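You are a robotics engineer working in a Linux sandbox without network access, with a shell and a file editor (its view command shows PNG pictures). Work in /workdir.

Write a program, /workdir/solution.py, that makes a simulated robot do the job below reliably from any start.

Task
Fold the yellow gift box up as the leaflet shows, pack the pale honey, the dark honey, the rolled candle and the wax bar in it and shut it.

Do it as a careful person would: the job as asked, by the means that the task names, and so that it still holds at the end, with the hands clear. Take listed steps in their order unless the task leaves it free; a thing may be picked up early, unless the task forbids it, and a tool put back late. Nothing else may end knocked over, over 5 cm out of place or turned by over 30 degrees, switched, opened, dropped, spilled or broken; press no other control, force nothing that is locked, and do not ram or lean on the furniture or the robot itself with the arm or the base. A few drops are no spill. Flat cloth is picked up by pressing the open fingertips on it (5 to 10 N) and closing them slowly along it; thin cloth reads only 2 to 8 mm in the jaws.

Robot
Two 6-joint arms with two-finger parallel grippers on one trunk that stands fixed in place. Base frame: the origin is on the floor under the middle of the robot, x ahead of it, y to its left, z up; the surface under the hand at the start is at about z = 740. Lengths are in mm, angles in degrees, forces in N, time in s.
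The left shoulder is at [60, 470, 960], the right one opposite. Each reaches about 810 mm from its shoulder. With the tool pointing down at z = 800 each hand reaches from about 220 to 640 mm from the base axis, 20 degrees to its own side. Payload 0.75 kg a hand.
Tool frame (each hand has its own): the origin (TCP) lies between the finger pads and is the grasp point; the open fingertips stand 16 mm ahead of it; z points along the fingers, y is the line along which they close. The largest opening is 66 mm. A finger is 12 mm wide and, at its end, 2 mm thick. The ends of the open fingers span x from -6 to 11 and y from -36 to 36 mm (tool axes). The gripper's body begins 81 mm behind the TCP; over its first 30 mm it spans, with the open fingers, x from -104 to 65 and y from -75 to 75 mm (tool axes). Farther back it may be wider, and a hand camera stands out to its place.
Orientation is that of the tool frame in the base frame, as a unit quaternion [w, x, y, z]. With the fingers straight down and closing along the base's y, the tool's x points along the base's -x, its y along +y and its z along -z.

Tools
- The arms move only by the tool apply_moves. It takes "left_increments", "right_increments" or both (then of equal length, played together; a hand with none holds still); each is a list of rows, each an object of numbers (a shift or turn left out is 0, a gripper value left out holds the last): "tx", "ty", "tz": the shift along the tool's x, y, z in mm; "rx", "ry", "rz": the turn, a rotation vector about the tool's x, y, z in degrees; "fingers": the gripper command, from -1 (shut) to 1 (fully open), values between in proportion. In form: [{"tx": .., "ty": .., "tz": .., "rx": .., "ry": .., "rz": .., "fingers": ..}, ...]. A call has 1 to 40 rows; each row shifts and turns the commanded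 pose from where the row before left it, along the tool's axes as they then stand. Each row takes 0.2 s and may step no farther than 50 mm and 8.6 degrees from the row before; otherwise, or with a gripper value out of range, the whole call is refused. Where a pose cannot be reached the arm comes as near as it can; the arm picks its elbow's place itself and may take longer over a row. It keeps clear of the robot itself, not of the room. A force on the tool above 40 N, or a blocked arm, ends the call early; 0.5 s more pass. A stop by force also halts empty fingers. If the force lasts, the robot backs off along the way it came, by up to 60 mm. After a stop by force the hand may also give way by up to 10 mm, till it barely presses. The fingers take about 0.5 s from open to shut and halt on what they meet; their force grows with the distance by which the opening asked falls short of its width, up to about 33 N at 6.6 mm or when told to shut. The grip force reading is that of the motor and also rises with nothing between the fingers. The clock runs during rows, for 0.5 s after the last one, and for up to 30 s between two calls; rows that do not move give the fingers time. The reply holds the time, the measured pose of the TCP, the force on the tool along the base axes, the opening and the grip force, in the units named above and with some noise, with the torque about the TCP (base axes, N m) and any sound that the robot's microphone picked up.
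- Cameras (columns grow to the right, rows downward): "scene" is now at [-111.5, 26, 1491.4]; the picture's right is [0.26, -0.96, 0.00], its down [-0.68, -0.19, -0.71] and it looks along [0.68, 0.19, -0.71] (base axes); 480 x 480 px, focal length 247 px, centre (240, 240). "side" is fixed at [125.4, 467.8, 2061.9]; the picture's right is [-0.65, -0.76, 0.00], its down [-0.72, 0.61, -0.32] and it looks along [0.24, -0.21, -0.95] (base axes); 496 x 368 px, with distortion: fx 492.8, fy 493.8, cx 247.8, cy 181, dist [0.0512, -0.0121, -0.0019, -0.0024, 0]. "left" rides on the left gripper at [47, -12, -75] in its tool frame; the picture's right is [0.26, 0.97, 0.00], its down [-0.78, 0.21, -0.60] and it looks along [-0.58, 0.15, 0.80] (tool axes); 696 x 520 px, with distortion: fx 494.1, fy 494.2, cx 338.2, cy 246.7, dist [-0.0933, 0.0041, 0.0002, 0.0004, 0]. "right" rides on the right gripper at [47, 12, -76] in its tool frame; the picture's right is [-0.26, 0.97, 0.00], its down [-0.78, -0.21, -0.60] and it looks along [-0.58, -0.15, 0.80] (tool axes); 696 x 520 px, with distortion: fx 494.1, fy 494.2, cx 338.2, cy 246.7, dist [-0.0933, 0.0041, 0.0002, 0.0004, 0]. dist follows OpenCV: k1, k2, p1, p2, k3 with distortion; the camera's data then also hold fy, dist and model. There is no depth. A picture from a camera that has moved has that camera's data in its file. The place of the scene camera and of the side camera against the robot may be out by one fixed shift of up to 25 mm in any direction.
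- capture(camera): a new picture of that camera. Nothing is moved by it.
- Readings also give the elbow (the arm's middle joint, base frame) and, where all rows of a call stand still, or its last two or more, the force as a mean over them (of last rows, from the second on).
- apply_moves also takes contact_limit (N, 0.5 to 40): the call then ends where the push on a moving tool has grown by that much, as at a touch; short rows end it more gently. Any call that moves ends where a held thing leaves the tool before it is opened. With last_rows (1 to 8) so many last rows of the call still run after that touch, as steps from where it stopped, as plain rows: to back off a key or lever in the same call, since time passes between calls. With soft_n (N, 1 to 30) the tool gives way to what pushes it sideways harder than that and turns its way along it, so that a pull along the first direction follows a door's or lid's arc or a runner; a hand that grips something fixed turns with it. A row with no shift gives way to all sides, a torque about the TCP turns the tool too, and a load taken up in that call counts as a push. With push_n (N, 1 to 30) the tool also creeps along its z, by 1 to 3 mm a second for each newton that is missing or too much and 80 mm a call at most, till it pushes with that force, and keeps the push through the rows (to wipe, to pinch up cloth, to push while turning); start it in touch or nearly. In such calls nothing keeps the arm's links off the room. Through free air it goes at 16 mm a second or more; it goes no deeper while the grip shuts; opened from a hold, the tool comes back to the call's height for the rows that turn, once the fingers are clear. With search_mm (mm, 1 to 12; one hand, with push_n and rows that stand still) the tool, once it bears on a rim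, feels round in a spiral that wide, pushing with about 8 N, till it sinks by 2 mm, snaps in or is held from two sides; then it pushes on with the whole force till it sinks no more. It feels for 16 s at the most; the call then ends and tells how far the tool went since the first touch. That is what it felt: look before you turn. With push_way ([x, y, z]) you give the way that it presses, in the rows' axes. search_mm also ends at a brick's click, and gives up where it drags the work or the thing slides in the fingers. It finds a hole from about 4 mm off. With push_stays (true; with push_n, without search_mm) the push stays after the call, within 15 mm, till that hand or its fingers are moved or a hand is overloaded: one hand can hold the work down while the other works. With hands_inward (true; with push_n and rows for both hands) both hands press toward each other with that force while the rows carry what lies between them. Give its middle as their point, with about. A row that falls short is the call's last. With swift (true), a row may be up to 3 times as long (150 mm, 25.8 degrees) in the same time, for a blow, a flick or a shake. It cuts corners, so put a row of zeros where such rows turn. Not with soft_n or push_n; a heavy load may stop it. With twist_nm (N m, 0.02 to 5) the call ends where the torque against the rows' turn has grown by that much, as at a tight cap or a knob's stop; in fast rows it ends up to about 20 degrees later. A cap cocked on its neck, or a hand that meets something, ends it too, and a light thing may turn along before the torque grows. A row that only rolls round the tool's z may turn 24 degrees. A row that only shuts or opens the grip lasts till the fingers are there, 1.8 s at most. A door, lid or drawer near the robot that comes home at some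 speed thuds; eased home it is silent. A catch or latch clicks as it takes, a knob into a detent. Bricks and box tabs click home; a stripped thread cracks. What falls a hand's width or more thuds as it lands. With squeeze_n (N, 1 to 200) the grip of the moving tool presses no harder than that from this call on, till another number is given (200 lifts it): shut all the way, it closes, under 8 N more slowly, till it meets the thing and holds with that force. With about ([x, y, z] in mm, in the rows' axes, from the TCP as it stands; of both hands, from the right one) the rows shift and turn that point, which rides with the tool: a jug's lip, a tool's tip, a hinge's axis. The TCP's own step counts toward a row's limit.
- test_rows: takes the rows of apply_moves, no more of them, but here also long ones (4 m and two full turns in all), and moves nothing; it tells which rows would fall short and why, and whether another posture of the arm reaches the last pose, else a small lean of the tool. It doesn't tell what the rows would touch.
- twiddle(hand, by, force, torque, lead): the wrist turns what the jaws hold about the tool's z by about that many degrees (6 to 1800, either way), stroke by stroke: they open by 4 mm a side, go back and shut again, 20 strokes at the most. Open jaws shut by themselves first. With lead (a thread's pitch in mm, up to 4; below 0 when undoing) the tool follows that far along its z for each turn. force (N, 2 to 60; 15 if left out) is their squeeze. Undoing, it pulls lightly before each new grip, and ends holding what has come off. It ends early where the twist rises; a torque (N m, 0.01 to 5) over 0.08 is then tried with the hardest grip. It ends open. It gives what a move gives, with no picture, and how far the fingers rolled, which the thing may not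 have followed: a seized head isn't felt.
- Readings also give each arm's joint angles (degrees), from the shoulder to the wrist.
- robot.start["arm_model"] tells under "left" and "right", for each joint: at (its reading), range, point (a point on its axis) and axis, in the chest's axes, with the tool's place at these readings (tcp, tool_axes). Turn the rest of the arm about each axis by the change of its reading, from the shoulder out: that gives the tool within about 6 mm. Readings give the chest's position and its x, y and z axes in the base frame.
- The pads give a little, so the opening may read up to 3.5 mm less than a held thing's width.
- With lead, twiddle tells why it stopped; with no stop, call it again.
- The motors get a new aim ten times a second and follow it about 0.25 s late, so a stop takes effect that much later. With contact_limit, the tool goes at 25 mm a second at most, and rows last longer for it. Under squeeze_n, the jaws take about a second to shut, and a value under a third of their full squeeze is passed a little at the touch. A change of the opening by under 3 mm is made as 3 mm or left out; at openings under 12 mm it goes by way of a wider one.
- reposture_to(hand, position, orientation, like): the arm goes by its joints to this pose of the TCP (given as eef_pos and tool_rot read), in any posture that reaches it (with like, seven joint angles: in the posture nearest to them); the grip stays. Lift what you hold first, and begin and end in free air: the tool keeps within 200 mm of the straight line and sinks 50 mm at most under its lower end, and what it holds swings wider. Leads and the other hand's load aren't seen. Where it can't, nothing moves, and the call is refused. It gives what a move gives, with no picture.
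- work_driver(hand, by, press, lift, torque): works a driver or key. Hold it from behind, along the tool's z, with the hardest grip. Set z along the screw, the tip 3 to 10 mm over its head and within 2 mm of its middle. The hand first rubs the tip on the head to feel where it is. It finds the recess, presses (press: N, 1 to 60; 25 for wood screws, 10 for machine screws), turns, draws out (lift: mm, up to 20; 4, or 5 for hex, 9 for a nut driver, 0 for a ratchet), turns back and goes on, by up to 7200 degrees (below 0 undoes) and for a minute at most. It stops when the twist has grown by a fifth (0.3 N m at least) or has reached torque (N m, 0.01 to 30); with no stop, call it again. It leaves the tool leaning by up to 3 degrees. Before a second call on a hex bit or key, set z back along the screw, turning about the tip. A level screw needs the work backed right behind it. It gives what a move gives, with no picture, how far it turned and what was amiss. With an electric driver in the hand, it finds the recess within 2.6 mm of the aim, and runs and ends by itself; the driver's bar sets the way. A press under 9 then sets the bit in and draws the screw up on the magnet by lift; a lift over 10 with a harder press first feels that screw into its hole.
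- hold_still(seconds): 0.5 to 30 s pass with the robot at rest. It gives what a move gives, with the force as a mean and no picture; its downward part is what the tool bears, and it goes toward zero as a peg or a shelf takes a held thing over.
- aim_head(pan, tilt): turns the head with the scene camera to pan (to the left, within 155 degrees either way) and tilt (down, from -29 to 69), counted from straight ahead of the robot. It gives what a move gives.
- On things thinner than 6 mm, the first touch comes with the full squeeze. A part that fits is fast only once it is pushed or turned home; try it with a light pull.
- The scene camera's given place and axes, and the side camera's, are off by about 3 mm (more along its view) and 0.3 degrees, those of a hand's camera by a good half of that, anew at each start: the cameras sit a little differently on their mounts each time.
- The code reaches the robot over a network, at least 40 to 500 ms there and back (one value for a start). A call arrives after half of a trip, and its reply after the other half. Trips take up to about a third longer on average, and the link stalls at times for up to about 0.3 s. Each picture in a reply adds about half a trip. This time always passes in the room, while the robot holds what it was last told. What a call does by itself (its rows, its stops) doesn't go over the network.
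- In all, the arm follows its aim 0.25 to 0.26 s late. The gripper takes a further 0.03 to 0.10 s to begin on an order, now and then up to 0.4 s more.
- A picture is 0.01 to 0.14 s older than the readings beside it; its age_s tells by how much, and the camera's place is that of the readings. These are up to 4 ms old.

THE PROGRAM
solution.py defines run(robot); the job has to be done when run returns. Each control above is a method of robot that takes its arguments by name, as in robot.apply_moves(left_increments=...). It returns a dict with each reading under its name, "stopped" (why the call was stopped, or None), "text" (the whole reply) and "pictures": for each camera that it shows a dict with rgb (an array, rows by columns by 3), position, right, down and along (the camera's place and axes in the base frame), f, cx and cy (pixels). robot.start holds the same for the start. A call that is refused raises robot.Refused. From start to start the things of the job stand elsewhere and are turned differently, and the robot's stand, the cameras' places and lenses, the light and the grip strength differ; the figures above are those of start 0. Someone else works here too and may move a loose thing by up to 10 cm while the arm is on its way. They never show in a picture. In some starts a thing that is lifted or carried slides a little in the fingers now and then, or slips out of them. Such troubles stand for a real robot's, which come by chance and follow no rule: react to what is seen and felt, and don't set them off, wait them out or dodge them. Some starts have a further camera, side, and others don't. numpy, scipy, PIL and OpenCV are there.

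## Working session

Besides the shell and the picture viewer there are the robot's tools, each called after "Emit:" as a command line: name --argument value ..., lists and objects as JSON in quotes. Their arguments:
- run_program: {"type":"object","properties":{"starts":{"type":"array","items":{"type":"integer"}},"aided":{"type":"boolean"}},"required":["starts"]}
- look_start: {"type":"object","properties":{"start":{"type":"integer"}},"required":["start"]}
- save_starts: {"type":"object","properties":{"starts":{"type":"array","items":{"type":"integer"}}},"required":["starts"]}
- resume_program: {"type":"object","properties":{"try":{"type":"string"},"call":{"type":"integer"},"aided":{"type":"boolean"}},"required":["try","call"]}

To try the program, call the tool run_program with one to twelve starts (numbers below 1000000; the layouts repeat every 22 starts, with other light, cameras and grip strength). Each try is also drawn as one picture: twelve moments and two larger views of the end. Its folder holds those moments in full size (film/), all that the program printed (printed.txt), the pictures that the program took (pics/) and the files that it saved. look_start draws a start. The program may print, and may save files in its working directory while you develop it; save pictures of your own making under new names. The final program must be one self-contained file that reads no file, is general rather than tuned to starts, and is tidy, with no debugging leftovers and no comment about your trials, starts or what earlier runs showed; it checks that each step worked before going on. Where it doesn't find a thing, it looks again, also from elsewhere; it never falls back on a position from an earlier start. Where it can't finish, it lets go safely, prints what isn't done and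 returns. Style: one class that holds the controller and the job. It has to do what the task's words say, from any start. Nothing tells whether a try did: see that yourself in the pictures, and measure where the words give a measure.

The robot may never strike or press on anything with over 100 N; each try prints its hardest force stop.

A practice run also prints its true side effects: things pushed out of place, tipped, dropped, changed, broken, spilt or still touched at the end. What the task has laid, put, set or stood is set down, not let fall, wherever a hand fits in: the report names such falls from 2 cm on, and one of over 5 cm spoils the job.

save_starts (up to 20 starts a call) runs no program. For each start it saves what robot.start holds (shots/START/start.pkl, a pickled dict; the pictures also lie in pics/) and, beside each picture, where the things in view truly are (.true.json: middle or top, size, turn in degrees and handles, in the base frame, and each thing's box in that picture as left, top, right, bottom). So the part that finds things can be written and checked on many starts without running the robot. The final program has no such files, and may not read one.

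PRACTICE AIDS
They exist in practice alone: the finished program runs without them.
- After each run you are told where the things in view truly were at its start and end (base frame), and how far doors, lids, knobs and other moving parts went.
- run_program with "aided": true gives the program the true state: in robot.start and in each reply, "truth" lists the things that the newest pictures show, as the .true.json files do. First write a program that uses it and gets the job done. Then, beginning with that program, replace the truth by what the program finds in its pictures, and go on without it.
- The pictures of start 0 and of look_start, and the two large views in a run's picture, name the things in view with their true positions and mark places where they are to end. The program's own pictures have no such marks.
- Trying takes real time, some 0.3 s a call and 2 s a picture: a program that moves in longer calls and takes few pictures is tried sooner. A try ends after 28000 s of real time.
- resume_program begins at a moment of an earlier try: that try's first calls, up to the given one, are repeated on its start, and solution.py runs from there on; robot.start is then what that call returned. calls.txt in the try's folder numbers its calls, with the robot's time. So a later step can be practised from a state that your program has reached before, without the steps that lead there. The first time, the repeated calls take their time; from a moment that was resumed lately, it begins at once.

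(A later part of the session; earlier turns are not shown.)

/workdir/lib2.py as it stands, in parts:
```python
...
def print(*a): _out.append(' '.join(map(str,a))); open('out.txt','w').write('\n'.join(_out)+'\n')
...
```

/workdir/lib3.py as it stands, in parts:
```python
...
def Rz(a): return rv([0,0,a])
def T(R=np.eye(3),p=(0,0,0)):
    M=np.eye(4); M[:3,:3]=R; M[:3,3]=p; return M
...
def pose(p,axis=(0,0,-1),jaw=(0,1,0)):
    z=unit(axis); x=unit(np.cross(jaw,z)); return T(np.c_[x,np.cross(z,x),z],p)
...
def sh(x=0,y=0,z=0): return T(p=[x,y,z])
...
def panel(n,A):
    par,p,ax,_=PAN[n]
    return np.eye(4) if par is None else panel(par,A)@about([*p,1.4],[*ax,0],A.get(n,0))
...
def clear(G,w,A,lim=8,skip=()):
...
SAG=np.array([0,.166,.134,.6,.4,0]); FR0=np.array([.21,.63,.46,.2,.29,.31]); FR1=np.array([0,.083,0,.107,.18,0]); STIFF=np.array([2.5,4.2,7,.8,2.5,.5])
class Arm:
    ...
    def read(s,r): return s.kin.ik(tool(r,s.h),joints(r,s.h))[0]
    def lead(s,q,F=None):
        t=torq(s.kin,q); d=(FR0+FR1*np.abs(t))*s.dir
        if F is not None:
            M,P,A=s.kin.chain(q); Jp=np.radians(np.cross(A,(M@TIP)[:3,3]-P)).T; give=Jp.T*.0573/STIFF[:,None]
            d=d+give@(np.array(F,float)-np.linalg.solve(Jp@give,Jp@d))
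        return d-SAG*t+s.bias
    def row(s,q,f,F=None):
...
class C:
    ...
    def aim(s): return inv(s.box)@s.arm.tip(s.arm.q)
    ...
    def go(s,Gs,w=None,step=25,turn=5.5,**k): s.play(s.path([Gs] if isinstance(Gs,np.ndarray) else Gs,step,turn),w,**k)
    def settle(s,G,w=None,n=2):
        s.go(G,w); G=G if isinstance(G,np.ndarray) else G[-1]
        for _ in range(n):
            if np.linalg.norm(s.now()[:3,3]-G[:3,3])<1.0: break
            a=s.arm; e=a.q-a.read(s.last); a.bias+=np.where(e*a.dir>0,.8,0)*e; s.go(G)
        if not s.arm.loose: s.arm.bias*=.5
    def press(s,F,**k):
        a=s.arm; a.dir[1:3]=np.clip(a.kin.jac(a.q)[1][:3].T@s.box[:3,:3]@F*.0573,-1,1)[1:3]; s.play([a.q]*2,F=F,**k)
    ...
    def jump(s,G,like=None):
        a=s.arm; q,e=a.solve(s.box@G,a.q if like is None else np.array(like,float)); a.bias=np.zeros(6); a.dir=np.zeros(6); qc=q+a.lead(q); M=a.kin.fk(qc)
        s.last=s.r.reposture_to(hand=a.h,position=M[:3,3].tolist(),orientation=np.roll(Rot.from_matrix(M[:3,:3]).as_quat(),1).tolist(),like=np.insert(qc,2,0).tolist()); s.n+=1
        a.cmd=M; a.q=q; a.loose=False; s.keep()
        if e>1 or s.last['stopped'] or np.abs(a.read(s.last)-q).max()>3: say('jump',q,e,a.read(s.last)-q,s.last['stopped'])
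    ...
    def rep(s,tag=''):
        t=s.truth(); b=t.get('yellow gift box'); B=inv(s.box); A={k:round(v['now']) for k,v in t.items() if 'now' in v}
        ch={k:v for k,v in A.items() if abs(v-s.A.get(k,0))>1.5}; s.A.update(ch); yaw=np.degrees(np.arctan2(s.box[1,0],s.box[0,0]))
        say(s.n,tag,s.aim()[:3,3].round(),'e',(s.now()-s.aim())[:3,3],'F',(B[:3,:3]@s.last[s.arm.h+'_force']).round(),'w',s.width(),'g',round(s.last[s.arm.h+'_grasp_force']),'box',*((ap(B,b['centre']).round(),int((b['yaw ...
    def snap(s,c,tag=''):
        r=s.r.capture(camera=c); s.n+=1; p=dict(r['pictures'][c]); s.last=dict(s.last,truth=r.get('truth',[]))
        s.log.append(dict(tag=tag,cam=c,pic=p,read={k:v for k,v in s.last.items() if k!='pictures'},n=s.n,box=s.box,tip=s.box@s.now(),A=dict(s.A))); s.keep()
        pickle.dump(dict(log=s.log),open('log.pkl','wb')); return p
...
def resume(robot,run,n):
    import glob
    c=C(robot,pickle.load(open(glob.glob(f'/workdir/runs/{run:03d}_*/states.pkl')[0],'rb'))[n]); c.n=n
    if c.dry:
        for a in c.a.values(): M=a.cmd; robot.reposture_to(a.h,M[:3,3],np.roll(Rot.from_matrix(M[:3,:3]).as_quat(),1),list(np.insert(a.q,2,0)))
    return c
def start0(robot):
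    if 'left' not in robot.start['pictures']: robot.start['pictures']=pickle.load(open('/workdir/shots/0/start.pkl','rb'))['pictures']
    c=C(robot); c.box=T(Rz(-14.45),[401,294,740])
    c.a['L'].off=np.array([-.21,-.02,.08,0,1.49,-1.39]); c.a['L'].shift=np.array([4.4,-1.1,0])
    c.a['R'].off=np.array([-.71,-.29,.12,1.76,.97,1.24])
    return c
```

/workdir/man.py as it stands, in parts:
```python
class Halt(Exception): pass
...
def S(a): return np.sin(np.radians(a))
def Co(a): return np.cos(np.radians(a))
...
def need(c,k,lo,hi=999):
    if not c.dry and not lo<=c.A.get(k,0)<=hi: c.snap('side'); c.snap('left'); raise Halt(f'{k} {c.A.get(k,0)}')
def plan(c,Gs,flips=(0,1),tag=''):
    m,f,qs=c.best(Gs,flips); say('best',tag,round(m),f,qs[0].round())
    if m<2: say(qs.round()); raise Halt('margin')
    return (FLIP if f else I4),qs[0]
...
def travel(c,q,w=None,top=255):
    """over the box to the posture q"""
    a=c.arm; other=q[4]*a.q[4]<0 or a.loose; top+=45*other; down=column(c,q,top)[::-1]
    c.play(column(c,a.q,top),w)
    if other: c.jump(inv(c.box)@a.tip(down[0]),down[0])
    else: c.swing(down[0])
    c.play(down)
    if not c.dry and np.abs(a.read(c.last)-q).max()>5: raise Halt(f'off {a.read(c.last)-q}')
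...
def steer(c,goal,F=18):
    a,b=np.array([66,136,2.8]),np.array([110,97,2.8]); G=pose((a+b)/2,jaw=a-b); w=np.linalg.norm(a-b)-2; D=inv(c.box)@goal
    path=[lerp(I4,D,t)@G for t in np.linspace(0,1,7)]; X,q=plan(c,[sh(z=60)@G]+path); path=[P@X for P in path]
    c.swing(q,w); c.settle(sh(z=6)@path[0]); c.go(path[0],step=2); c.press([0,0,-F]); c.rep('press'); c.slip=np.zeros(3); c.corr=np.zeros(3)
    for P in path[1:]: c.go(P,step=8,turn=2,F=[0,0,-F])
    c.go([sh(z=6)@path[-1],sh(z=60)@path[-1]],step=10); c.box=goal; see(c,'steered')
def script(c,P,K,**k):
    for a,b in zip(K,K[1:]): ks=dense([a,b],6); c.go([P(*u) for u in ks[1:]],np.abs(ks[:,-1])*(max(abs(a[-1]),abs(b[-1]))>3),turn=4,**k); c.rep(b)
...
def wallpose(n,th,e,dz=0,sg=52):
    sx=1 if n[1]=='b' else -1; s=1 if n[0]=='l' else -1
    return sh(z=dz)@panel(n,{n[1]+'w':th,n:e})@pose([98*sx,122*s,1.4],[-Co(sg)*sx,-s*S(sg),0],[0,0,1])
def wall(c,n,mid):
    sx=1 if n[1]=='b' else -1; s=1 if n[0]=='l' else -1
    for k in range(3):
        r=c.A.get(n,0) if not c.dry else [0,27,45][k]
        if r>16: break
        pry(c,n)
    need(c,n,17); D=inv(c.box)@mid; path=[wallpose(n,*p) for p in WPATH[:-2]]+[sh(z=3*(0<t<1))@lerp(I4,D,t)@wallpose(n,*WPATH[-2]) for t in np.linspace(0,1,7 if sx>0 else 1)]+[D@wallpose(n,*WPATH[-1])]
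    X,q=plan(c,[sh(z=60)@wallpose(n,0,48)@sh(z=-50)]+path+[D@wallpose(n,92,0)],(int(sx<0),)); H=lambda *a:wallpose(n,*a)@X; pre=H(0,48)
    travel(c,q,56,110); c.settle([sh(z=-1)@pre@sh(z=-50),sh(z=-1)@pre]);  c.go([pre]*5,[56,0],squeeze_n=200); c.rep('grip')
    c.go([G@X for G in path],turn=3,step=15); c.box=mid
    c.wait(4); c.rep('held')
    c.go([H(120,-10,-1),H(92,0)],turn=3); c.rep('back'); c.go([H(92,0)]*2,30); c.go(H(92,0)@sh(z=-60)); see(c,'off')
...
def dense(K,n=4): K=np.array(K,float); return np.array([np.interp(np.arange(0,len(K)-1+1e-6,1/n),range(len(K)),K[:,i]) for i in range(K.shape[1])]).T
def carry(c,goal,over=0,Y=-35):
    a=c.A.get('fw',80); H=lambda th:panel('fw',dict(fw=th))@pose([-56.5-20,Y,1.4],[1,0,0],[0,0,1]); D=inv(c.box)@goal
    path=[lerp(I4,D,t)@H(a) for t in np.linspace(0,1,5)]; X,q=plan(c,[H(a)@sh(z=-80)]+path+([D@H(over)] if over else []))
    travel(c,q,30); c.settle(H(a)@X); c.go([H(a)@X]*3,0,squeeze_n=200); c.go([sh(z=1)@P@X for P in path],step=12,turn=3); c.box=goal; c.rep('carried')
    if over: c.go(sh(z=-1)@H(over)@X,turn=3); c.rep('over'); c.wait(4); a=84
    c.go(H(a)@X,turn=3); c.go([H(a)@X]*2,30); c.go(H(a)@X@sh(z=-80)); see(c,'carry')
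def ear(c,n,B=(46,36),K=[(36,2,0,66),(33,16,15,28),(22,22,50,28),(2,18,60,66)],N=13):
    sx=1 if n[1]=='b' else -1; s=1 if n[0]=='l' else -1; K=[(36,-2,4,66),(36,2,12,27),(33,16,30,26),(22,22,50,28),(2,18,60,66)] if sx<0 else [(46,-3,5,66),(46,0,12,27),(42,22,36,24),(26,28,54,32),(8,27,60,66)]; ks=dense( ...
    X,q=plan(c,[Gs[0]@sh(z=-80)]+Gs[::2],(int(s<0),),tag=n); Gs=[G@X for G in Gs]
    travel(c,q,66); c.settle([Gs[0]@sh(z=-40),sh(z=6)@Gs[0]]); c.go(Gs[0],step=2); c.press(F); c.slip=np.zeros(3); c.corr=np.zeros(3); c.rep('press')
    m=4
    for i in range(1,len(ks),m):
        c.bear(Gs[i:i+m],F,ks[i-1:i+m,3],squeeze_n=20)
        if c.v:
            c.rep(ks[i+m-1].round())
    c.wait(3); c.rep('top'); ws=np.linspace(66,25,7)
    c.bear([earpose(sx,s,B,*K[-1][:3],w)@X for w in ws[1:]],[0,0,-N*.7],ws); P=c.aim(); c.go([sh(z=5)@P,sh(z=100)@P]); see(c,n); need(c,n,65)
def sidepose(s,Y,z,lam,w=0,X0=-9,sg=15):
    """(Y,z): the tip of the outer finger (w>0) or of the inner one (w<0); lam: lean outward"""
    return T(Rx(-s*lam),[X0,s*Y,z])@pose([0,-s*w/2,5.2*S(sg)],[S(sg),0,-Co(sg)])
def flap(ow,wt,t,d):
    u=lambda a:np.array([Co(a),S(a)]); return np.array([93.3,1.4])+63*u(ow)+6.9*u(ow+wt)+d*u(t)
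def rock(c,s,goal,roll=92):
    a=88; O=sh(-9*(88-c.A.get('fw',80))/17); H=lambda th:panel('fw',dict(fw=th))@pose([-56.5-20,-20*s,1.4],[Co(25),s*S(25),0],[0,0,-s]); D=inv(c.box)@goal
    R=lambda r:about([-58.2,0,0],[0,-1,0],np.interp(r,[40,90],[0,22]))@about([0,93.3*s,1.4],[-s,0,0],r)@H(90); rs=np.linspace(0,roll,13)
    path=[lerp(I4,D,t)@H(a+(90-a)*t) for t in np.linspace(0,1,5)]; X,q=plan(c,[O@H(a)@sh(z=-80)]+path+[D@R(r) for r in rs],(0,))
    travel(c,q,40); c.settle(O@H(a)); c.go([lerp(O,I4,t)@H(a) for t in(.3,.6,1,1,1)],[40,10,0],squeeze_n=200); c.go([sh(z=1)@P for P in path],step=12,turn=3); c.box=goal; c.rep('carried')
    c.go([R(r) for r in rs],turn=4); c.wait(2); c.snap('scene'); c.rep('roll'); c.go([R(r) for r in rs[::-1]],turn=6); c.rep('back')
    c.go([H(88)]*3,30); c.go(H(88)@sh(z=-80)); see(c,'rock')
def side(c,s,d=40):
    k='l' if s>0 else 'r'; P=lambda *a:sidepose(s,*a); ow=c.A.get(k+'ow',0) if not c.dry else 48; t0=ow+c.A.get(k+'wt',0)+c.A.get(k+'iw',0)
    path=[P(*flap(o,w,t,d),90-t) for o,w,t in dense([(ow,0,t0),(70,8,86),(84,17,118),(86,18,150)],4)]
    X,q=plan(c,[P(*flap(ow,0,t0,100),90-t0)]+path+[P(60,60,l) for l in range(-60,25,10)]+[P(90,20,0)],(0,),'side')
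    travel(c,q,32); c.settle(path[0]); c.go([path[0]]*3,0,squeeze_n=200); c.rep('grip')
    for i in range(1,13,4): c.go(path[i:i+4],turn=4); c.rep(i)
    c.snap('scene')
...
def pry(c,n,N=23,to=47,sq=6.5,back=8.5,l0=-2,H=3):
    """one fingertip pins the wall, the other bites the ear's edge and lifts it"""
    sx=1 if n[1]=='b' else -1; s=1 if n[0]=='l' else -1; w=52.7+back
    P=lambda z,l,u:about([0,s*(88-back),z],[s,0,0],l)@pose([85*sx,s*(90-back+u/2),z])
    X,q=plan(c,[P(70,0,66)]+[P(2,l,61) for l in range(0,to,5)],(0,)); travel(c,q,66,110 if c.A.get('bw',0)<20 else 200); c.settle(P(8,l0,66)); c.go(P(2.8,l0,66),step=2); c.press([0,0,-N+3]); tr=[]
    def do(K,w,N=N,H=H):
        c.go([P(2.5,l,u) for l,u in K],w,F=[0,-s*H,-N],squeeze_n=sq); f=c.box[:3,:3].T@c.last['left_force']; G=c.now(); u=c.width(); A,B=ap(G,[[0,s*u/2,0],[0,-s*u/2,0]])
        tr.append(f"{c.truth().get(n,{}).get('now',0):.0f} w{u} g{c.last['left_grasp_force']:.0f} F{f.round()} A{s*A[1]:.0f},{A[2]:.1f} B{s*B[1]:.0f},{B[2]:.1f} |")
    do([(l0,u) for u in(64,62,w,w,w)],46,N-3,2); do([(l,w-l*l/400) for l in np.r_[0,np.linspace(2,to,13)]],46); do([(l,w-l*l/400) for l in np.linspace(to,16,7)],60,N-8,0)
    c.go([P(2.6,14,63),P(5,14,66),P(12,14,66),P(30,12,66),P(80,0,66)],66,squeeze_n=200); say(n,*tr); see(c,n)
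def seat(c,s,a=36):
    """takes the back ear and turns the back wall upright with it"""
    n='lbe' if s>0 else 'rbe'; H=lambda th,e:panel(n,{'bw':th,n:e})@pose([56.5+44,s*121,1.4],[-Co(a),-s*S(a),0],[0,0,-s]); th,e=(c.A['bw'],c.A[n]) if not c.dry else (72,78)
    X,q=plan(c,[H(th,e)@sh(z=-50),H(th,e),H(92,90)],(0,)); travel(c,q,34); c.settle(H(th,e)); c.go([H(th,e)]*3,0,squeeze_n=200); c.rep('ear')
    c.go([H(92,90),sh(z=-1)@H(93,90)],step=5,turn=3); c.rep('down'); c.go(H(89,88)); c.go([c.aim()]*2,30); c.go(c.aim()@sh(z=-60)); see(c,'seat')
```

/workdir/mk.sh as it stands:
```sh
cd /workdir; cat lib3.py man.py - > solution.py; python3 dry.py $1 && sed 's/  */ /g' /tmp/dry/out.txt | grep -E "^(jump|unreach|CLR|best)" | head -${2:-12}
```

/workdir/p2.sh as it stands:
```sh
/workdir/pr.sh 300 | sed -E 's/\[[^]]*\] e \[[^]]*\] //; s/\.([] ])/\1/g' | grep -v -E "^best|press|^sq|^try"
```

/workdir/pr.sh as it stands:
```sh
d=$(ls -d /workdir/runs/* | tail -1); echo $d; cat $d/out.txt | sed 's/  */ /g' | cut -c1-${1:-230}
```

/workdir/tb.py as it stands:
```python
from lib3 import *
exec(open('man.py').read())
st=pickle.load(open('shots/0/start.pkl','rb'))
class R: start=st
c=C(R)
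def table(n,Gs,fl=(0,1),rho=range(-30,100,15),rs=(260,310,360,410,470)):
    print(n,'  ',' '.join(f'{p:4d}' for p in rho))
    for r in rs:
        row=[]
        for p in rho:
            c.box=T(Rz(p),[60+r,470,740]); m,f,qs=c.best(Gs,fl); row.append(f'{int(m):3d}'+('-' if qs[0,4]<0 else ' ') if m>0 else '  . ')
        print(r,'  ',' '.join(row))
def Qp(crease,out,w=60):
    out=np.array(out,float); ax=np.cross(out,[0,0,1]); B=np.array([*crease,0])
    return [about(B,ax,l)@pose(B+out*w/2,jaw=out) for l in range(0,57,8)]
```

```bash
cd /workdir && python3 - <<'E'
s=open('man.py').read()
s=s.replace("do([(l,w-l*l/400) for l in np.r_[0,np.linspace(2,to,13)]],46); do([(l,w-l*l/400) for l in np.linspace(to,16,7)],60,N-8,0)","do([(l,w-l*l/400) for l in np.r_[0,np.linspace(2,to,13)]],46,N+3); do([(l,w+3-l*l/300) for l in np.linspace(to,16,8)],64,N-8,0)")
s=s.replace("P(2.6,14,63),P(5,14,66)","P(2.6,14,65),P(5,14,66)")
a=s.index("def side(c"); b=s.index("def pry")
s=s[:a]+'''def side(c,s,d=44):
    k='l' if s>0 else 'r'; P=lambda *a:sidepose(s,*a); ow=c.A.get(k+'ow',0) if not c.dry else 42; t0=ow+c.A.get(k+'wt',0)+c.A.get(k+'iw',0)
    path=[P(*flap(o,w,t,d),90-t) for o,w,t in dense([(ow,c.A.get(k+'wt',0),t0),(70,8,86),(83,21,119),(88,46,153)],4)]
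    X,q=plan(c,[path[0]@sh(z=-60)]+path+[P(60,60,l) for l in range(-60,25,10)]+[P(90,20,0)],(0,),'side')
    travel(c,q,32); c.settle(path[0]); c.go([path[0]]*3,0,squeeze_n=200); c.rep('grip')
    for i in range(1,13,4): c.go(path[i:i+4],turn=4); c.rep(i)
    c.snap('scene')
def tuckin(c,s):
    P=lambda *a:sidepose(s,*a); K=[(52,88,-63,3),(51,85,-63,6),(50,82,-62,14),(49,78,-60,20),(48,74,-55,24)]
    c.go([P(*k) for k in K],[0,0,0,14,20,24]); c.rep('open')
    script(c,P,[K[-1],(48,67,-20,30),(49,61,18,30),(49,61,18,0),(50,60,-18,0),(50,60,-18,-62),(60,42,0,-52)]); c.snap('scene')
    script(c,P,[(60,42,0,-52),(72,33,0,-30),(84,28,0,-11),(90,28,0,0)],squeeze_n=200); c.snap('scene'); c.snap('left')
'''+s[b:]
s=s.replace("X0=-9,sg=15","X0=-8,sg=20")
open('man.py','w').write(s)
E
cat > t18.py <<'E'
from tb import *
A=dict(bw=86,fw=86,lfe=90,lbe=90,rfe=80,rbe=80,row=42,low=88)
for k,wt,iw in(((51,90,-63,3),46,19),((49,78,-60,20),55,25),((48,74,-55,24),60,25),((48,67,-20,30),70,25),((49,61,18,30),75,27),((50,60,-18,-62),75,27),((60,42,0,-52),80,55),((84,28,0,-11),90,90)):
    print(k,clear(sidepose(1,*k),abs(k[3]),dict(A,lwt=wt,liw=iw),lim=12,skip=('liw',)))
H=lambda th,e,a=36:panel('lbe',{'bw':th,'lbe':e})@pose([56.5+44,121,1.4],[-Co(a),-S(a),0],[0,0,-1])
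for th,e,w in((70,77,34),(85,77,34),(93,90,3),(89,88,30)): print(th,e,clear(H(th,e),w,dict(A,low=42,lfe=84,bw=th,lbe=e),skip=('lbe',)))
E
python3 t18.py; cat > full.txt <<'E'
W=T(Rz(-10),[415,390,740])
def job(robot):
    c=start0(robot); c.jump(c.aim())
    steer(c,T(Rz(30),[385,340,740])); wall(c,'lbe',W); need(c,'bw',80); wall(c,'lfe',c.box); need(c,'fw',80); carry(c,W)
    for n in('lfe','rfe','rbe','lbe'): ear(c,n)
    for s in(-1,1): rock(c,s,W)
    seat(c,1); side(c,1); tuckin(c,1)
E
./mk.sh "" 30 < full.txt
```

```text
(51, 90, -63, 3) {'rail/fw': -1, 'rail/rfe': 11, 'mount/lid': 3, 'mount/tuck': 7, 'mount/rlw': 5}
(49, 78, -60, 20) {'rail/fw': -1, 'rail/rfe': -1, 'mount/lid': 2, 'mount/rlw': 2, 'cam/fw': 6, 'fm/fw': 5}
(48, 74, -55, 24) {'rail/fw': -1, 'rail/rfe': 1, 'mount/lid': 3, 'mount/rlw': 3, 'cam/fw': 8, 'fm/fw': 4}
(48, 67, -20, 30) {'mount/lid': 7, 'mount/tuck': 7}
(49, 61, 18, 30) {'mount/tuck': 8}
(50, 60, -18, -62) {'mount/tuck': 8}
(60, 42, 0, -52) {'mount/lid': 7, 'mount/tuck': 7, 'mount/llw': 7}
(84, 28, 0, -11) {'mount/lid': 6, 'mount/tuck': 12, 'mount/llw': 6, 'fp/fw': 12, 'fp/lfe': 4, 'fp/lbe': 9, 'fp/low': -1, 'fp/lwt': -1, 'fm/fw': 11, 'fm/lfe': 5, 'fm/lbe': 9, 'fm/low': 9, 'fm/lwt': 3}
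70 77 {'mount/tuck': 2}
85 77 {'mount/tuck': 2}
93 90 {'mount/tuck': -1, 'fp/lfe': 3, 'fm/lfe': 6}
89 88 {'mount/tuck': 0}
dry ok 228
best 32 1 [ 11. 31. 92. 0. 55. -134.]
best 28 0 [ -2. 14. 121. 0. 44. 29.]
best 16 0 [-28. 38. 89. 34. 96. 159.]
best 26 0 [ -9. 7. 131. 0. 40. -18.]
best 16 1 [-57. 10. 141. 57. 65. -93.]
best 18 0 [ 23. -4. 138. -4. 34. -73.]
best lfe 29 0 [-33. 30. 104. 28. 72. 38.]
best rfe 26 1 [ 56. 33. 97. -26. 76. -35.]
best rbe 7 1 [ 51. 53. 65. 148. -98. -36.]
best lbe 12 0 [ -27. 49. 73. -147. -93. 39.]
best 30 0 [ -13. 9. 127. 29. 55. -131.]
best 33 0 [ 39. 11. 124. -27. 57. 137.]
best 15 0 [ -9. 11. 120. 21. 35. -44.]
best side 10 0 [-44. 32. 97. 44. 82. -62.]
```

```bash
cd /workdir && cat > t18.py <<'E'
from tb import *
for s in(1,-1):
    P=lambda *a:sidepose(s,*a,X0=-5,sg=2)
    path=[P(*flap(o,w,t,44),90-t) for o,w,t in dense([(42,0,43),(70,8,86),(83,21,119),(88,46,153)],4)]
    table(s,[path[0]@sh(z=-60)]+path+[P(50,70,l) for l in range(-60,25,10)]+[P(90,20,0)],(1,),rho=range(-120,121,15),rs=(260,310,360,410,460,510))
E
python3 t18.py
```

```text
1    -120 -105  -90  -75  -60  -45  -30  -15    0   15   30   45   60   75   90  105  120
260      .    .    .    .    .    .    .    .    .    .    .    .    .    .    .    5   17 
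310      .    .    .    .    .    .    .    .    .    .    .    .    .    .    .    5   20 
360      .    .    .    .    .    .    .    .    .    .    .    .    .    .    .    6   14 
410      .    .    .    .    .    .    .    .    .    .    .    .    .    .    .    1    5 
460      .    .    .    .    .    .    .    .    .    .    .    .    .    .    .    .    . 
510      .    .    .    .    .    .    .    .    .    .    .    .    .    .    .    .    . 
-1    -120 -105  -90  -75  -60  -45  -30  -15    0   15   30   45   60   75   90  105  120
260     17    5    .    .    .    .    .    .    .    .    .    .    .    .    .    .    . 
310     20    5    .    .    .    .    .    .    .    .    .    .    .    .    .    .    . 
360     14    6    .    .    .    .    .    .    .    .    .    .    .    .    .    .    . 
410      5    1    .    .    .    .    .    .    .    .    .    .    .    .    .    .    . 
460      .    .    .    .    .    .    .    .    .    .    .    .    .    .    .    .    . 
510      .    .    .    .    .    .    .    .    .    .    .    .    .    .    .    .    . 
```

```bash
cd /workdir && python3 - <<'E'
s=open('man.py').read()
s=s.replace("X0=-8,sg=20","X0=-8,sg=22").replace("def side(c,s,d=44)","def side(c,s,d=45)").replace("(83,21,119),(88,46,153)","(83,21,117),(88,44,149)")
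s=s.replace("K=[(52,88,-63,3),(51,85,-63,6),(50,82,-62,14),(49,78,-60,20),(48,74,-55,24)]","K=[(53,90,-59,3),(52,87,-57,6),(51,83,-53,14),(49,79,-48,20),(48,74,-43,24)]")
open('man.py','w').write(s)
E
cat > t18.py <<'E'
from tb import *
A=dict(bw=86,fw=86,lfe=90,lbe=90,rfe=80,rbe=80,row=42,low=88)
for k,wt,iw in(((53,90,-59,3),46,19),((51,83,-53,14),55,20),((48,74,-43,24),60,25),((48,67,-20,30),70,25),((49,61,18,30),75,27),((60,42,0,-52),80,55),((84,28,0,-11),90,90)):
    print(k,clear(sidepose(1,*k),abs(k[3]),dict(A,lwt=wt,liw=iw),lim=12,skip=('liw','lwt','low','lfe','lbe')))
E
python3 t18.py; sed -i 's/def seat(c,s,a=36)/def seat(c,s,a=39)/' man.py; ./mk.sh "" 30 < full.txt | tail -2
```

```text
(53, 90, -59, 3) {'rail/fw': 3, 'mount/lid': 8, 'mount/tuck': 11, 'mount/rlw': 10}
(51, 83, -53, 14) {'rail/fw': 4, 'mount/lid': 9, 'mount/tuck': 11, 'mount/rlw': 10}
(48, 74, -43, 24) {'rail/fw': 11, 'mount/lid': 9, 'mount/tuck': 11}
(48, 67, -20, 30) {'mount/lid': 12, 'mount/tuck': 12}
(49, 61, 18, 30) {}
(60, 42, 0, -52) {'mount/lid': 11, 'mount/tuck': 11}
(84, 28, 0, -11) {'mount/lid': 10, 'mount/llw': 10, 'fp/fw': 10, 'fm/fw': 9}
best 20 0 [ -10. 10. 122. -154. -35. 130.]
best side 8 0 [-44. 31. 99. 45. 80. -64.]
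```

Emit:
resume_program --try "060_start0" --call 1 --aided true

```text
start 0: the program ran to its end; ended at 102 s after 43 calls; force stops 0; side effects: none; picture: runs/074_start0/film.png
truly, at the start (base frame, mm): yellow gift box middle [401.0, 294.0, 741.0], turned -104.0 degrees; pale honey middle [479.0, -148.0, 767.0], turned 146.0 degrees; yellow gift box inside top [405.0, 293.0, 743.0], turned -104.0 degrees; dark honey middle [413.0, -103.0, 767.0], turned 146.0 degrees; rolled candle middle [536.0, -65.0, 765.0], turned 146.0 degrees; wax bar middle [469.0, -20.0, 758.0], turned -124.0 degrees; yellow gift box right outer wall middle [370.0, 173.0, 741.0], turned to -0.0 degrees (shut 90.0, open 0.0); yellow gift box right front ear middle [288.0, 204.0, 741.0], turned to -0.0 degrees (shut 90.0, open 0.0); honey gift fittings board middle [474.0, -84.0, 744.0], turned 146.0 degrees; yellow gift box right wall top middle [361.0, 139.0, 741.0], turned to 0.0 degrees (shut 90.0, open 0.0); yellow gift box front wall middle [316.0, 316.0, 741.0], turned to 0.0 degrees (shut 90.0, open 0.0); yellow gift box right back ear middle [456.0, 161.0, 741.0], turned to 0.0 degrees (shut 90.0, open 0.0); yellow gift box right inner wall middle [353.0, 106.0, 741.0], turned to 0.0 degrees (shut 90.0, open 0.0); yellow gift box back wall middle [486.0, 272.0, 741.0], turned to -0.0 degrees (shut 90.0, open 0.0); yellow gift box left front ear middle [345.0, 427.0, 741.0], turned to -0.0 degrees (shut 90.0, open 0.0); yellow gift box left outer wall middle [432.0, 415.0, 741.0], turned to -0.0 degrees (shut 90.0, open 0.0)
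truly, at the end (base frame, mm): yellow gift box middle [374.0, 297.0, 742.0], turned -70.0 degrees; pale honey middle [479.0, -148.0, 767.0], turned 146.0 degrees; yellow gift box inside top [378.0, 298.0, 743.0], turned -70.0 degrees; dark honey middle [413.0, -103.0, 767.0], turned 146.0 degrees; rolled candle middle [536.0, -65.0, 765.0], turned 146.0 degrees; wax bar middle [469.0, -20.0, 758.0], turned -124.0 degrees; yellow gift box left lid wing middle [503.0, 456.0, 742.0], turned to 0.2 degrees (shut 90.0, open 0.0); yellow gift box left back ear middle [417.0, 433.0, 749.0], turned to 17.9 degrees (shut 90.0, open 0.0); yellow gift box lid middle [538.0, 357.0, 742.0], turned to -0.1 degrees (shut 90.0, open 0.0); yellow gift box left inner wall middle [308.0, 479.0, 742.0], turned to -0.0 degrees (shut 90.0, open 0.0); yellow gift box tuck flap middle [616.0, 385.0, 742.0], turned to -0.0 degrees (shut 90.0, open 0.0); yellow gift box left wall top middle [320.0, 447.0, 742.0], turned to 0.2 degrees (shut 90.0, open 0.0); yellow gift box left outer wall middle [332.0, 414.0, 742.0], turned to -0.1 degrees (shut 90.0, open 0.0); yellow gift box back wall middle [457.0, 327.0, 742.0], turned to 0.0 degrees (shut 90.0, open 0.0); honey gift fittings board middle [474.0, -84.0, 744.0], turned 146.0 degrees; yellow gift box left front ear middle [254.0, 375.0, 742.0], turned to 0.0 degrees (shut 90.0, open 0.0)
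truly, parts that move: yellow gift box right outer wall turns from 90 (shut) to 0 (open) degrees: -0 at the start, -0 to -0 on the way, -0 at the end; yellow gift box right front ear turns from 90 (shut) to 0 (open) degrees: -0 at the start, -0 to -0 on the way, -0 at the end; yellow gift box right wall top turns from 90 (shut) to 0 (open) degrees: 0 at the start, 0 to 0 on the way, 0 at the end; yellow gift box front wall turns from 90 (shut) to 0 (open) degrees: 0 at the start, 0 to 0.1 on the way, 0.1 at the end; yellow gift box right back ear turns from 90 (shut) to 0 (open) degrees: 0 at the start, 0 to 0 on the way, 0 at the end; yellow gift box right inner wall turns from 90 (shut) to 0 (open) degrees: 0 at the start, 0 to 0 on the way, 0 at the end; yellow gift box back wall turns from 90 (shut) to 0 (open) degrees: -0 at the start, -0 to 0.1 on the way, 0 at the end; yellow gift box left front ear turns from 90 (shut) to 0 (open) degrees: -0 at the start, -0 to -0 on the way, 0 at the end
```

```bash
cd /workdir && ./p2.sh | cut -c1-200
```

```text
/workdir/runs/074_start0
15 steered F [-0 0 -5] w 57.1 g 0 box [-17 1 2] -10 0 
lbe 0 w60.5 g9 F[-3 3 13] A142,0.3 B82,2.6 | 17 w44.6 g0 F[-0 8 17] A114,35.9 B84,3.5 | 17 w62.3 g0 F[ 0 1 18] A143,20.1 B83,3.0 |
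28 lbe F [ 6 -3 -3] w 66.1 g 0 box [-0 -4 2] 0 0 lbe=17
34 grip F [ 2 -0 -6] w 0.0 g 25 box [ -8 -30 2] 0 0 
37 held F [ 2 2 -0] w 0.0 g 25 box [-24 -99 2] 30 0 
38 back F [-8 -5 3] w 0.0 g 25 box [-24 -99 2] 30 0 
41 off F [-7 -7 2] w 30.1 g 0 box [-24 -99 2] 30 0 
HALT bw 0
```

```bash
cd /workdir && python3 - <<'E'
s=open('lib3.py').read()
s=s.replace("d=(FR0+FR1*np.abs(t))*s.dir\n","d=(FR0+FR1*np.abs(t))*s.dir+s.bias\n").replace("return d-SAG*t+s.bias","return d-SAG*t")
open('lib3.py','w').write(s)
s=open('man.py').read()
s=s.replace("if r>16: break","if r>21: break").replace("need(c,n,17)","need(c,n,21)").replace("for k in range(3):\n        r=c.A.get(n,0) if not c.dry else [0,27,45][k]","for k in range(5):\n        r=c.A.get(n,0) if not c.dry else 27*k")
s=s.replace("[sh(z=60)@wallpose(n,0,48)@sh(z=-50)]","[sh(0,22*s,40)@wallpose(n,0,48)]").replace("c.settle([sh(z=-1)@pre@sh(z=-50),sh(z=-1)@pre])","c.settle([sh(0,22*s,-1)@pre,sh(0,11*s,-1)@pre,sh(z=-1)@pre])")
s=s.replace("s=1 if n[0]=='l' else -1; w=52.7+back","s=1 if n[0]=='l' else -1; w=52.7+back; w1=back+52.7*Co(c.A.get(n,0))").replace("for u in(64,62,w,w,w)],46,N-3,2); do([(l,w-l*l/400)","for u in np.interp(range(1,7),[0,3],[66,w1])],46,N,2); do([(l,w1-l*l/400)").replace("c.press([0,0,-N+3])","c.press([0,0,-N])")
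open('man.py','w').write(s)
E
./mk.sh "" 30 < full.txt | head -4
```

```text
dry ok 226
best 32 1 [ 11. 31. 92. 0. 55. -134.]
best 28 0 [ -2. 14. 121. 0. 44. 29.]
best 19 0 [-27. 40. 97. 34. 87. 154.]
```

Emit:
resume_program --try "060_start0" --call 1 --aided true

```text
start 0: the program ran to its end; ended at 333 s after 143 calls; force stops 0; side effects: none; picture: runs/075_start0/film.png
truly, at the start (base frame, mm): yellow gift box middle [401.0, 294.0, 741.0], turned -104.0 degrees; pale honey middle [479.0, -148.0, 767.0], turned 146.0 degrees; yellow gift box inside top [405.0, 293.0, 743.0], turned -104.0 degrees; dark honey middle [413.0, -103.0, 767.0], turned 146.0 degrees; rolled candle middle [536.0, -65.0, 765.0], turned 146.0 degrees; wax bar middle [469.0, -20.0, 758.0], turned -124.0 degrees; yellow gift box right outer wall middle [370.0, 173.0, 741.0], turned to -0.0 degrees (shut 90.0, open 0.0); yellow gift box right front ear middle [288.0, 204.0, 741.0], turned to -0.0 degrees (shut 90.0, open 0.0); honey gift fittings board middle [474.0, -84.0, 744.0], turned 146.0 degrees; yellow gift box right wall top middle [361.0, 139.0, 741.0], turned to 0.0 degrees (shut 90.0, open 0.0); yellow gift box front wall middle [316.0, 316.0, 741.0], turned to 0.0 degrees (shut 90.0, open 0.0); yellow gift box right back ear middle [456.0, 161.0, 741.0], turned to 0.0 degrees (shut 90.0, open 0.0); yellow gift box right inner wall middle [353.0, 106.0, 741.0], turned to 0.0 degrees (shut 90.0, open 0.0); yellow gift box back wall middle [486.0, 272.0, 741.0], turned to -0.0 degrees (shut 90.0, open 0.0); yellow gift box left front ear middle [345.0, 427.0, 741.0], turned to -0.0 degrees (shut 90.0, open 0.0); yellow gift box left outer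 wall middle [432.0, 415.0, 741.0], turned to -0.0 degrees (shut 90.0, open 0.0)
truly, at the end (base frame, mm): yellow gift box middle [459.0, 400.0, 741.0], turned -108.0 degrees; pale honey middle [479.0, -148.0, 767.0], turned 146.0 degrees; yellow gift box inside top [462.0, 399.0, 743.0], turned -108.0 degrees; dark honey middle [413.0, -103.0, 767.0], turned 146.0 degrees; rolled candle middle [536.0, -65.0, 765.0], turned 146.0 degrees; wax bar middle [469.0, -20.0, 758.0], turned -124.0 degrees; yellow gift box right lid wing middle [512.0, 272.0, 855.0], turned to 0.4 degrees (shut 90.0, open 0.0); yellow gift box right back ear middle [469.0, 296.0, 777.0], turned to 77.1 degrees (shut 90.0, open 0.0); yellow gift box right front ear middle [388.0, 326.0, 779.0], turned to 85.0 degrees (shut 90.0, open 0.0); yellow gift box right outer wall middle [420.0, 281.0, 741.0], turned to -0.0 degrees (shut 90.0, open 0.0); yellow gift box right wall top middle [409.0, 248.0, 742.0], turned to 0.3 degrees (shut 90.0, open 0.0); yellow gift box right inner wall middle [399.0, 215.0, 742.0], turned to -0.1 degrees (shut 90.0, open 0.0); yellow gift box lid middle [544.0, 372.0, 855.0], turned to -0.4 degrees (shut 90.0, open 0.0); yellow gift box back wall middle [521.0, 380.0, 772.0], turned to 73.6 degrees (shut 90.0, open 0.0); yellow gift box front wall middle [394.0, 421.0, 771.0], turned to 69.1 degrees (shut 90.0, open 0.0); yellow gift box tuck flap middle [567.0, 365.0, 934.0], turned to -0.0 degrees (shut 90.0, open 0.0)
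truly, parts that move: yellow gift box right outer wall turns from 90 (shut) to 0 (open) degrees: -0 at the start, -0.1 to 0.2 on the way, -0 at the end; yellow gift box right front ear turns from 90 (shut) to 0 (open) degrees: -0 at the start, -7.2 to 148.5 on the way, 85 at the end; yellow gift box right wall top turns from 90 (shut) to 0 (open) degrees: 0 at the start, 0 to 0.3 on the way, 0.3 at the end; yellow gift box front wall turns from 90 (shut) to 0 (open) degrees: 0 at the start, 0 to 145.1 on the way, 69.1 at the end; yellow gift box right back ear turns from 90 (shut) to 0 (open) degrees: 0 at the start, -7.9 to 136 on the way, 77.1 at the end; yellow gift box right inner wall turns from 90 (shut) to 0 (open) degrees: 0 at the start, -0.2 to 0 on the way, -0.1 at the end; yellow gift box back wall turns from 90 (shut) to 0 (open) degrees: -0 at the start, -0 to 145.4 on the way, 73.6 at the end; yellow gift box left front ear turns from 90 (shut) to 0 (open) degrees: -0 at the start, -19.8 to 150.3 on the way, 86.2 at the end
```

```bash
cd /workdir && ./p2.sh | cut -c1-200
```

```text
/workdir/runs/075_start0
15 steered F [-0 0 -5] w 57.1 g 0 box [ 7 -19 2] 1 0 
lbe 0 w62.5 g7 F[ 0 4 15] A143,0.0 B81,2.5 | 58 w56.3 g5 F[ 2 8 22] A119,44.1 B80,3.5 | 26 w63.2 g0 F[ 5 -1 15] A141,19.5 B80,2.6 |
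28 lbe F [ 6 -4 -3] w 66.1 g 0 box [-1 1 2] 0 0 lbe=26
35 grip F [-3 2 4] w 2.0 g 33 box [ 1 -7 2] 0 0 lbe=46
39 held F [5 3 6] w 3.1 g 33 box [-3 -6 4] -2 2 lbe=-21 low=2 lfe=2 bw=145
40 back F [-7 -4 4] w 1.8 g 33 box [-6 -5 14] -5 6 lbe=4 lwt=3 bw=92
43 off F [-8 -7 2] w 29.9 g 0 box [-6 -5 1] -5 0 lwt=1 low=0 bw=85
lfe 2 w61.2 g7 F[-2 3 25] A142,-0.4 B81,2.1 | 59 w55.4 g6 F[-2 7 22] A117,43.9 B79,3.6 | 26 w63.7 g0 F[-2 -1 12] A141,20.0 B80,2.8 |
56 lfe F [ 1 -1 -7] w 64.3 g 0 box [1 1 1] 0 0 lfe=26
63 grip F [-0 2 1] w 2.2 g 32 box [ 1 -3 2] 1 0 lfe=45 bw=81
66 held F [-10 -4 9] w 3.4 g 33 box [ 7 -3 3] 0 1 lfe=-20 fw=145
67 back F [ 6 6 -4] w 1.8 g 33 box [15 -1 26] 8 9 lfe=7 lwt=4 low=2 liw=3 fw=92 bw=79
70 off F [-2 -3 -2] w 29.9 g 0 box [16 3 1] 9 0 liw=1 lfe=4 lwt=1 low=0 fw=84
78 carried F [ 7 -2 -0] w 1.8 g 33 box [2 0 2] 0 0 rfe=-7 rbe=-8
82 carry F [-0 -1 -5] w 29.9 g 0 box [-0 2 1] 1 0 
99 top F [ 4 -0 14] w 64.8 g 0 box [0 4 1] 0 0 lfe=150 fw=74
102 lfe F [-1 1 -4] w 24.7 g 0 box [1 4 2] 1 0 lfe=86 bw=77
120 top F [ 4 -4 14] w 64.4 g 0 box [36 3 2] -9 0 rfe=148 fw=49
123 rfe F [-1 0 -4] w 24.7 g 0 box [38 5 1] -9 0 rfe=85 fw=69
140 top F [-3 1 12] w 64.6 g 0 box [0 1 1] 0 0 rbe=135
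143 rbe F [ 0 -0 -5] w 25.4 g 0 box [3 5 1] 0 0 rbe=77
[[ -23 68 33 -146 -112 47]
 [ -18 63 56 -146 -95 41]
 [ -19 61 59 -146 -94 37]
 [ -19 60 62 -146 -93 33]
 [ -20 59 64 -146 -91 29]
 [ -20 58 66 -146 -90 25]
 [ -21 54 73 -144 -85 12]
 [ -22 51 78 -141 -80 -0]
 [ -23 49 84 -138 -75 -11]
 [ -24 47 89 -134 -70 -21]
 [ -23 44 94 -133 -64 -25]
 [ -22 41 98 -131 -59 -30]
 [ -21 39 102 -129 -53 -35]
 [ -20 36 106 -126 -47 -41]
 [ -18 34 109 -125 -42 -42]
 [ -16 32 112 -125 -36 -43]
 [ -14 30 114 -125 -31 -43]
 [ -11 29 116 -125 -25 -43]]
HALT margin
```

```bash
cd /workdir && python3 - <<'E'
s=open('man.py').read()
s=s.replace("    sx=1 if n[1]=='b' else -1; s=1 if n[0]=='l' else -1; K=[(36,-2,4,66)","    sx=1 if n[1]=='b' else -1; s=1 if n[0]=='l' else -1; B=(42,41) if sx<0 else (44,38.5); K=[(36,-2,4,66)")
open('man.py','w').write(s)
s=open('full.txt').read()
open('full.txt','w').write(s.replace("'lfe','rfe'","'rfe','lfe'"))
E
sed -i "s/    if m<2: say(qs.round()); raise Halt('margin')/    if m<2: say(qs.min(0).round(),qs.max(0).round()); raise Halt('margin')/" man.py
./mk.sh <<'E'
W=T(Rz(-10),[415,390,740])
def job(robot):
    c=resume(robot,75,82)
    for n in('rfe','lfe','rbe','lbe'): ear(c,n)
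    for s in(-1,1): rock(c,s,W)
    seat(c,1); side(c,1); tuckin(c,1)
E
```

```text
dry ok 144
best rfe 26 1 [ 57. 34. 97. -25. 76. -34.]
best lfe 29 0 [-34. 30. 104. 28. 72. 38.]
best rbe 6 1 [ 50. 54. 63. 148. -99. -37.]
best lbe 12 0 [ -28. 49. 73. -147. -93. 39.]
best 30 0 [ -17. 3. 136. 29. 53. -135.]
best 33 0 [ 43. 6. 132. -26. 56. 142.]
best 20 0 [ -10. 10. 122. -154. -35. 130.]
best side 8 0 [-44. 29. 101. 45. 79. -64.]
```

Emit:
resume_program --try "075_start0" --call 83 --aided true

```text
start 0: the program ran to its end; ended at 549 s after 146 calls; force stops 0; side effects: gift left front ear is still touched; gift left side is still touched; gift left roll is still touched; gift left inner is still touched; picture: runs/076_start0/film.png
truly, at the start (base frame, mm): yellow gift box middle [401.0, 294.0, 741.0], turned -104.0 degrees; pale honey middle [479.0, -148.0, 767.0], turned 146.0 degrees; yellow gift box inside top [405.0, 293.0, 743.0], turned -104.0 degrees; dark honey middle [413.0, -103.0, 767.0], turned 146.0 degrees; rolled candle middle [536.0, -65.0, 765.0], turned 146.0 degrees; wax bar middle [469.0, -20.0, 758.0], turned -124.0 degrees; yellow gift box right outer wall middle [370.0, 173.0, 741.0], turned to -0.0 degrees (shut 90.0, open 0.0); yellow gift box right front ear middle [288.0, 204.0, 741.0], turned to -0.0 degrees (shut 90.0, open 0.0); honey gift fittings board middle [474.0, -84.0, 744.0], turned 146.0 degrees; yellow gift box right wall top middle [361.0, 139.0, 741.0], turned to 0.0 degrees (shut 90.0, open 0.0); yellow gift box front wall middle [316.0, 316.0, 741.0], turned to 0.0 degrees (shut 90.0, open 0.0); yellow gift box right back ear middle [456.0, 161.0, 741.0], turned to 0.0 degrees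 (shut 90.0, open 0.0); yellow gift box right inner wall middle [353.0, 106.0, 741.0], turned to 0.0 degrees (shut 90.0, open 0.0); yellow gift box back wall middle [486.0, 272.0, 741.0], turned to -0.0 degrees (shut 90.0, open 0.0); yellow gift box left front ear middle [345.0, 427.0, 741.0], turned to -0.0 degrees (shut 90.0, open 0.0); yellow gift box left outer wall middle [432.0, 415.0, 741.0], turned to -0.0 degrees (shut 90.0, open 0.0)
truly, at the end (base frame, mm): yellow gift box middle [429.0, 373.0, 797.0], turned -99.0 degrees; pale honey middle [479.0, -148.0, 767.0], turned 146.0 degrees; yellow gift box inside top [433.0, 373.0, 798.0], turned -99.0 degrees; dark honey middle [413.0, -103.0, 767.0], turned 146.0 degrees; rolled candle middle [536.0, -65.0, 765.0], turned 146.0 degrees; wax bar middle [469.0, -20.0, 758.0], turned -124.0 degrees; yellow gift box left wall top middle [445.0, 484.0, 796.0], turned to 52.0 degrees (shut 90.0, open 0.0); yellow gift box left outer wall middle [443.0, 466.0, 767.0], turned to 89.3 degrees (shut 90.0, open 0.0); yellow gift box left front ear middle [405.0, 470.0, 771.0], turned to 89.3 degrees (shut 90.0, open 0.0); yellow gift box left inner wall middle [442.0, 472.0, 828.0], turned to 6.9 degrees (shut 90.0, open 0.0); yellow gift box left back ear middle [480.0, 459.0, 773.0], turned to 91.1 degrees (shut 90.0, open 0.0); yellow gift box front wall middle [370.0, 400.0, 821.0], turned to 79.8 degrees (shut 90.0, open 0.0); yellow gift box left lid wing middle [531.0, 513.0, 829.0], turned to 0.4 degrees (shut 90.0, open 0.0); yellow gift box back wall middle [494.0, 382.0, 823.0], turned to 77.6 degrees (shut 90.0, open 0.0); yellow gift box lid middle [518.0, 429.0, 891.0], turned to -0.2 degrees (shut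 90.0, open 0.0); yellow gift box right front ear middle [383.0, 325.0, 879.0], turned to 84.8 degrees (shut 90.0, open 0.0)
truly, parts that move: yellow gift box right outer wall turns from 90 (shut) to 0 (open) degrees: -0 at the start, -0 to 84.8 on the way, 42.7 at the end; yellow gift box right front ear turns from 90 (shut) to 0 (open) degrees: -0 at the start, -7.2 to 148.6 on the way, 84.8 at the end; yellow gift box right wall top turns from 90 (shut) to 0 (open) degrees: 0 at the start, 0 to 1.2 on the way, 1.1 at the end; yellow gift box front wall turns from 90 (shut) to 0 (open) degrees: 0 at the start, 0 to 145.1 on the way, 79.8 at the end; yellow gift box right back ear turns from 90 (shut) to 0 (open) degrees: 0 at the start, -7.9 to 135.4 on the way, 76.5 at the end; yellow gift box right inner wall turns from 90 (shut) to 0 (open) degrees: 0 at the start, -0.2 to 1.2 on the way, 1.1 at the end; yellow gift box back wall turns from 90 (shut) to 0 (open) degrees: -0 at the start, -0 to 145.4 on the way, 77.6 at the end; yellow gift box left front ear turns from 90 (shut) to 0 (open) degrees: -0 at the start, -19.8 to 149.6 on the way, 89.3 at the end
```

```bash
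cd /workdir && ./p2.sh | cut -c1-200
```

```text
/workdir/runs/076_start0
99 top F [ 5 -0 14] w 64.3 g 0 box [-2 -2 1] 0 0 rfe=149 fw=72
102 rfe F [-0 -0 -5] w 24.5 g 0 box [-1 -2 1] 0 0 rfe=85 bw=77
119 top F [ 4 -0 15] w 64.3 g 0 box [-2 5 1] 1 0 lfe=149 fw=69
122 lfe F [-1 -0 -6] w 24.7 g 0 box [-1 5 2] 1 0 lfe=86
139 top F [-1 -0 13] w 64.8 g 0 box [ 1 -0 1] 0 0 rbe=135 bw=74
142 rbe F [ 1 1 -4] w 25.0 g 0 box [2 2 2] 0 0 rbe=77
159 top F [ 0 1 12] w 64.6 g 0 box [2 0 1] 0 0 lbe=134 bw=68
162 lbe F [-0 -1 -5] w 25.0 g 0 box [ 4 -3 2] 0 0 lbe=76
170 carried F [-5 -1 3] w 1.8 g 33 box [1 0 2] 0 0 fw=90 bw=70
173 roll F [-3 5 3] w 1.8 g 33 box [-41 -86 111] -88 87 fw=80 rfe=88 row=85
174 back F [-6 -3 6] w 1.8 g 33 box [ 3 -0 2] 0 0 fw=90 rfe=86 bw=73 row=43
177 rock F [ 0 -1 -5] w 29.9 g 0 box [ 3 -0 1] 0 0 fw=85
185 carried F [-6 2 2] w 1.8 g 33 box [ 2 -1 2] 0 0 fw=89
188 roll F [-4 -6 4] w 1.8 g 33 box [-40 89 111] 85 88 fw=80 lfe=89 low=86
189 back F [-5 3 6] w 1.8 g 33 box [2 0 2] 0 0 fw=90 lfe=86 low=44
192 rock F [ 1 1 -6] w 29.9 g 0 box [ 2 -1 1] 0 0 fw=85
199 ear F [-7 -3 4] w 1.8 g 32 box [0 1 2] 0 0 
200 down F [ 2 -1 11] w 1.8 g 34 box [ 3 -2 2] 1 0 lbe=88 low=42 bw=92
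204 seat F [ 7 2 -4] w 29.9 g 0 box [ 3 -2 1] 1 0 lbe=80 bw=84
211 grip F [4 5 0] w 1.8 g 33 box [-1 -1 2] 0 0 
212 1 F [ 7 4 -1] w 1.8 g 33 box [ 0 -3 2] 0 1 liw=9 lwt=8 low=68 lbe=84 bw=80
213 5 F [-3 2 5] w 1.8 g 33 box [-1 -3 2] 0 0 liw=15 lwt=21 low=81 lfe=88 lbe=87
214 9 F [-5 3 3] w 1.8 g 33 box [-1 -2 1] 0 0 lwt=46 low=87 lbe=89
216 open F [ 4 -4 -2] w 24.3 g 1 box [-1 -2 1] 0 0 lwt=63 low=90 lfe=90
217 (48, 67, -20, 30) F [ 8 -2 -4] w 30.4 g 0 box [-1 -2 1] 0 0 lwt=75 low=88
218 (49, 61, 18, 30) F [-4 -2 5] w 30.2 g 0 box [ 0 -3 1] 0 0 liw=17 lwt=85 bw=82
219 (49, 61, 18, 0) F [-6 -3 3] w 0.0 g 25 box [-1 4 2] -1 0 liw=15 low=86
220 (50, 60, -18, 0) F [-7 2 4] w 0.0 g 25 box [-1 8 1] -1 0 
221 (50, 60, -18, -62) F [ 7 -1 -4] w 61.7 g 0 box [-2 10 1] -1 0 liw=8 lwt=68 lfe=86 low=65 lbe=84
222 (60, 42, 0, -52) F [-5 -2 3] w 51.1 g 0 box [ 20 -30 1] 8 0 lwt=53 liw=5 low=47 lfe=83 lbe=79
224 (72, 33, 0, -30) F [-0 1 8] w 28.6 g 2 box [ 5 -20 2] 0 0 low=62 lbe=82 fw=82 bw=78
225 (84, 28, 0, -11) F [-6 2 15] w 19.1 g 26 box [ 9 -12 56] 0 36 low=89 lfe=89 liw=7 lbe=91 fw=80
226 (90, 28, 0, 0) F [ 0 2 13] w 19.1 g 27 box [ 11 -11 57] 0 36 
```

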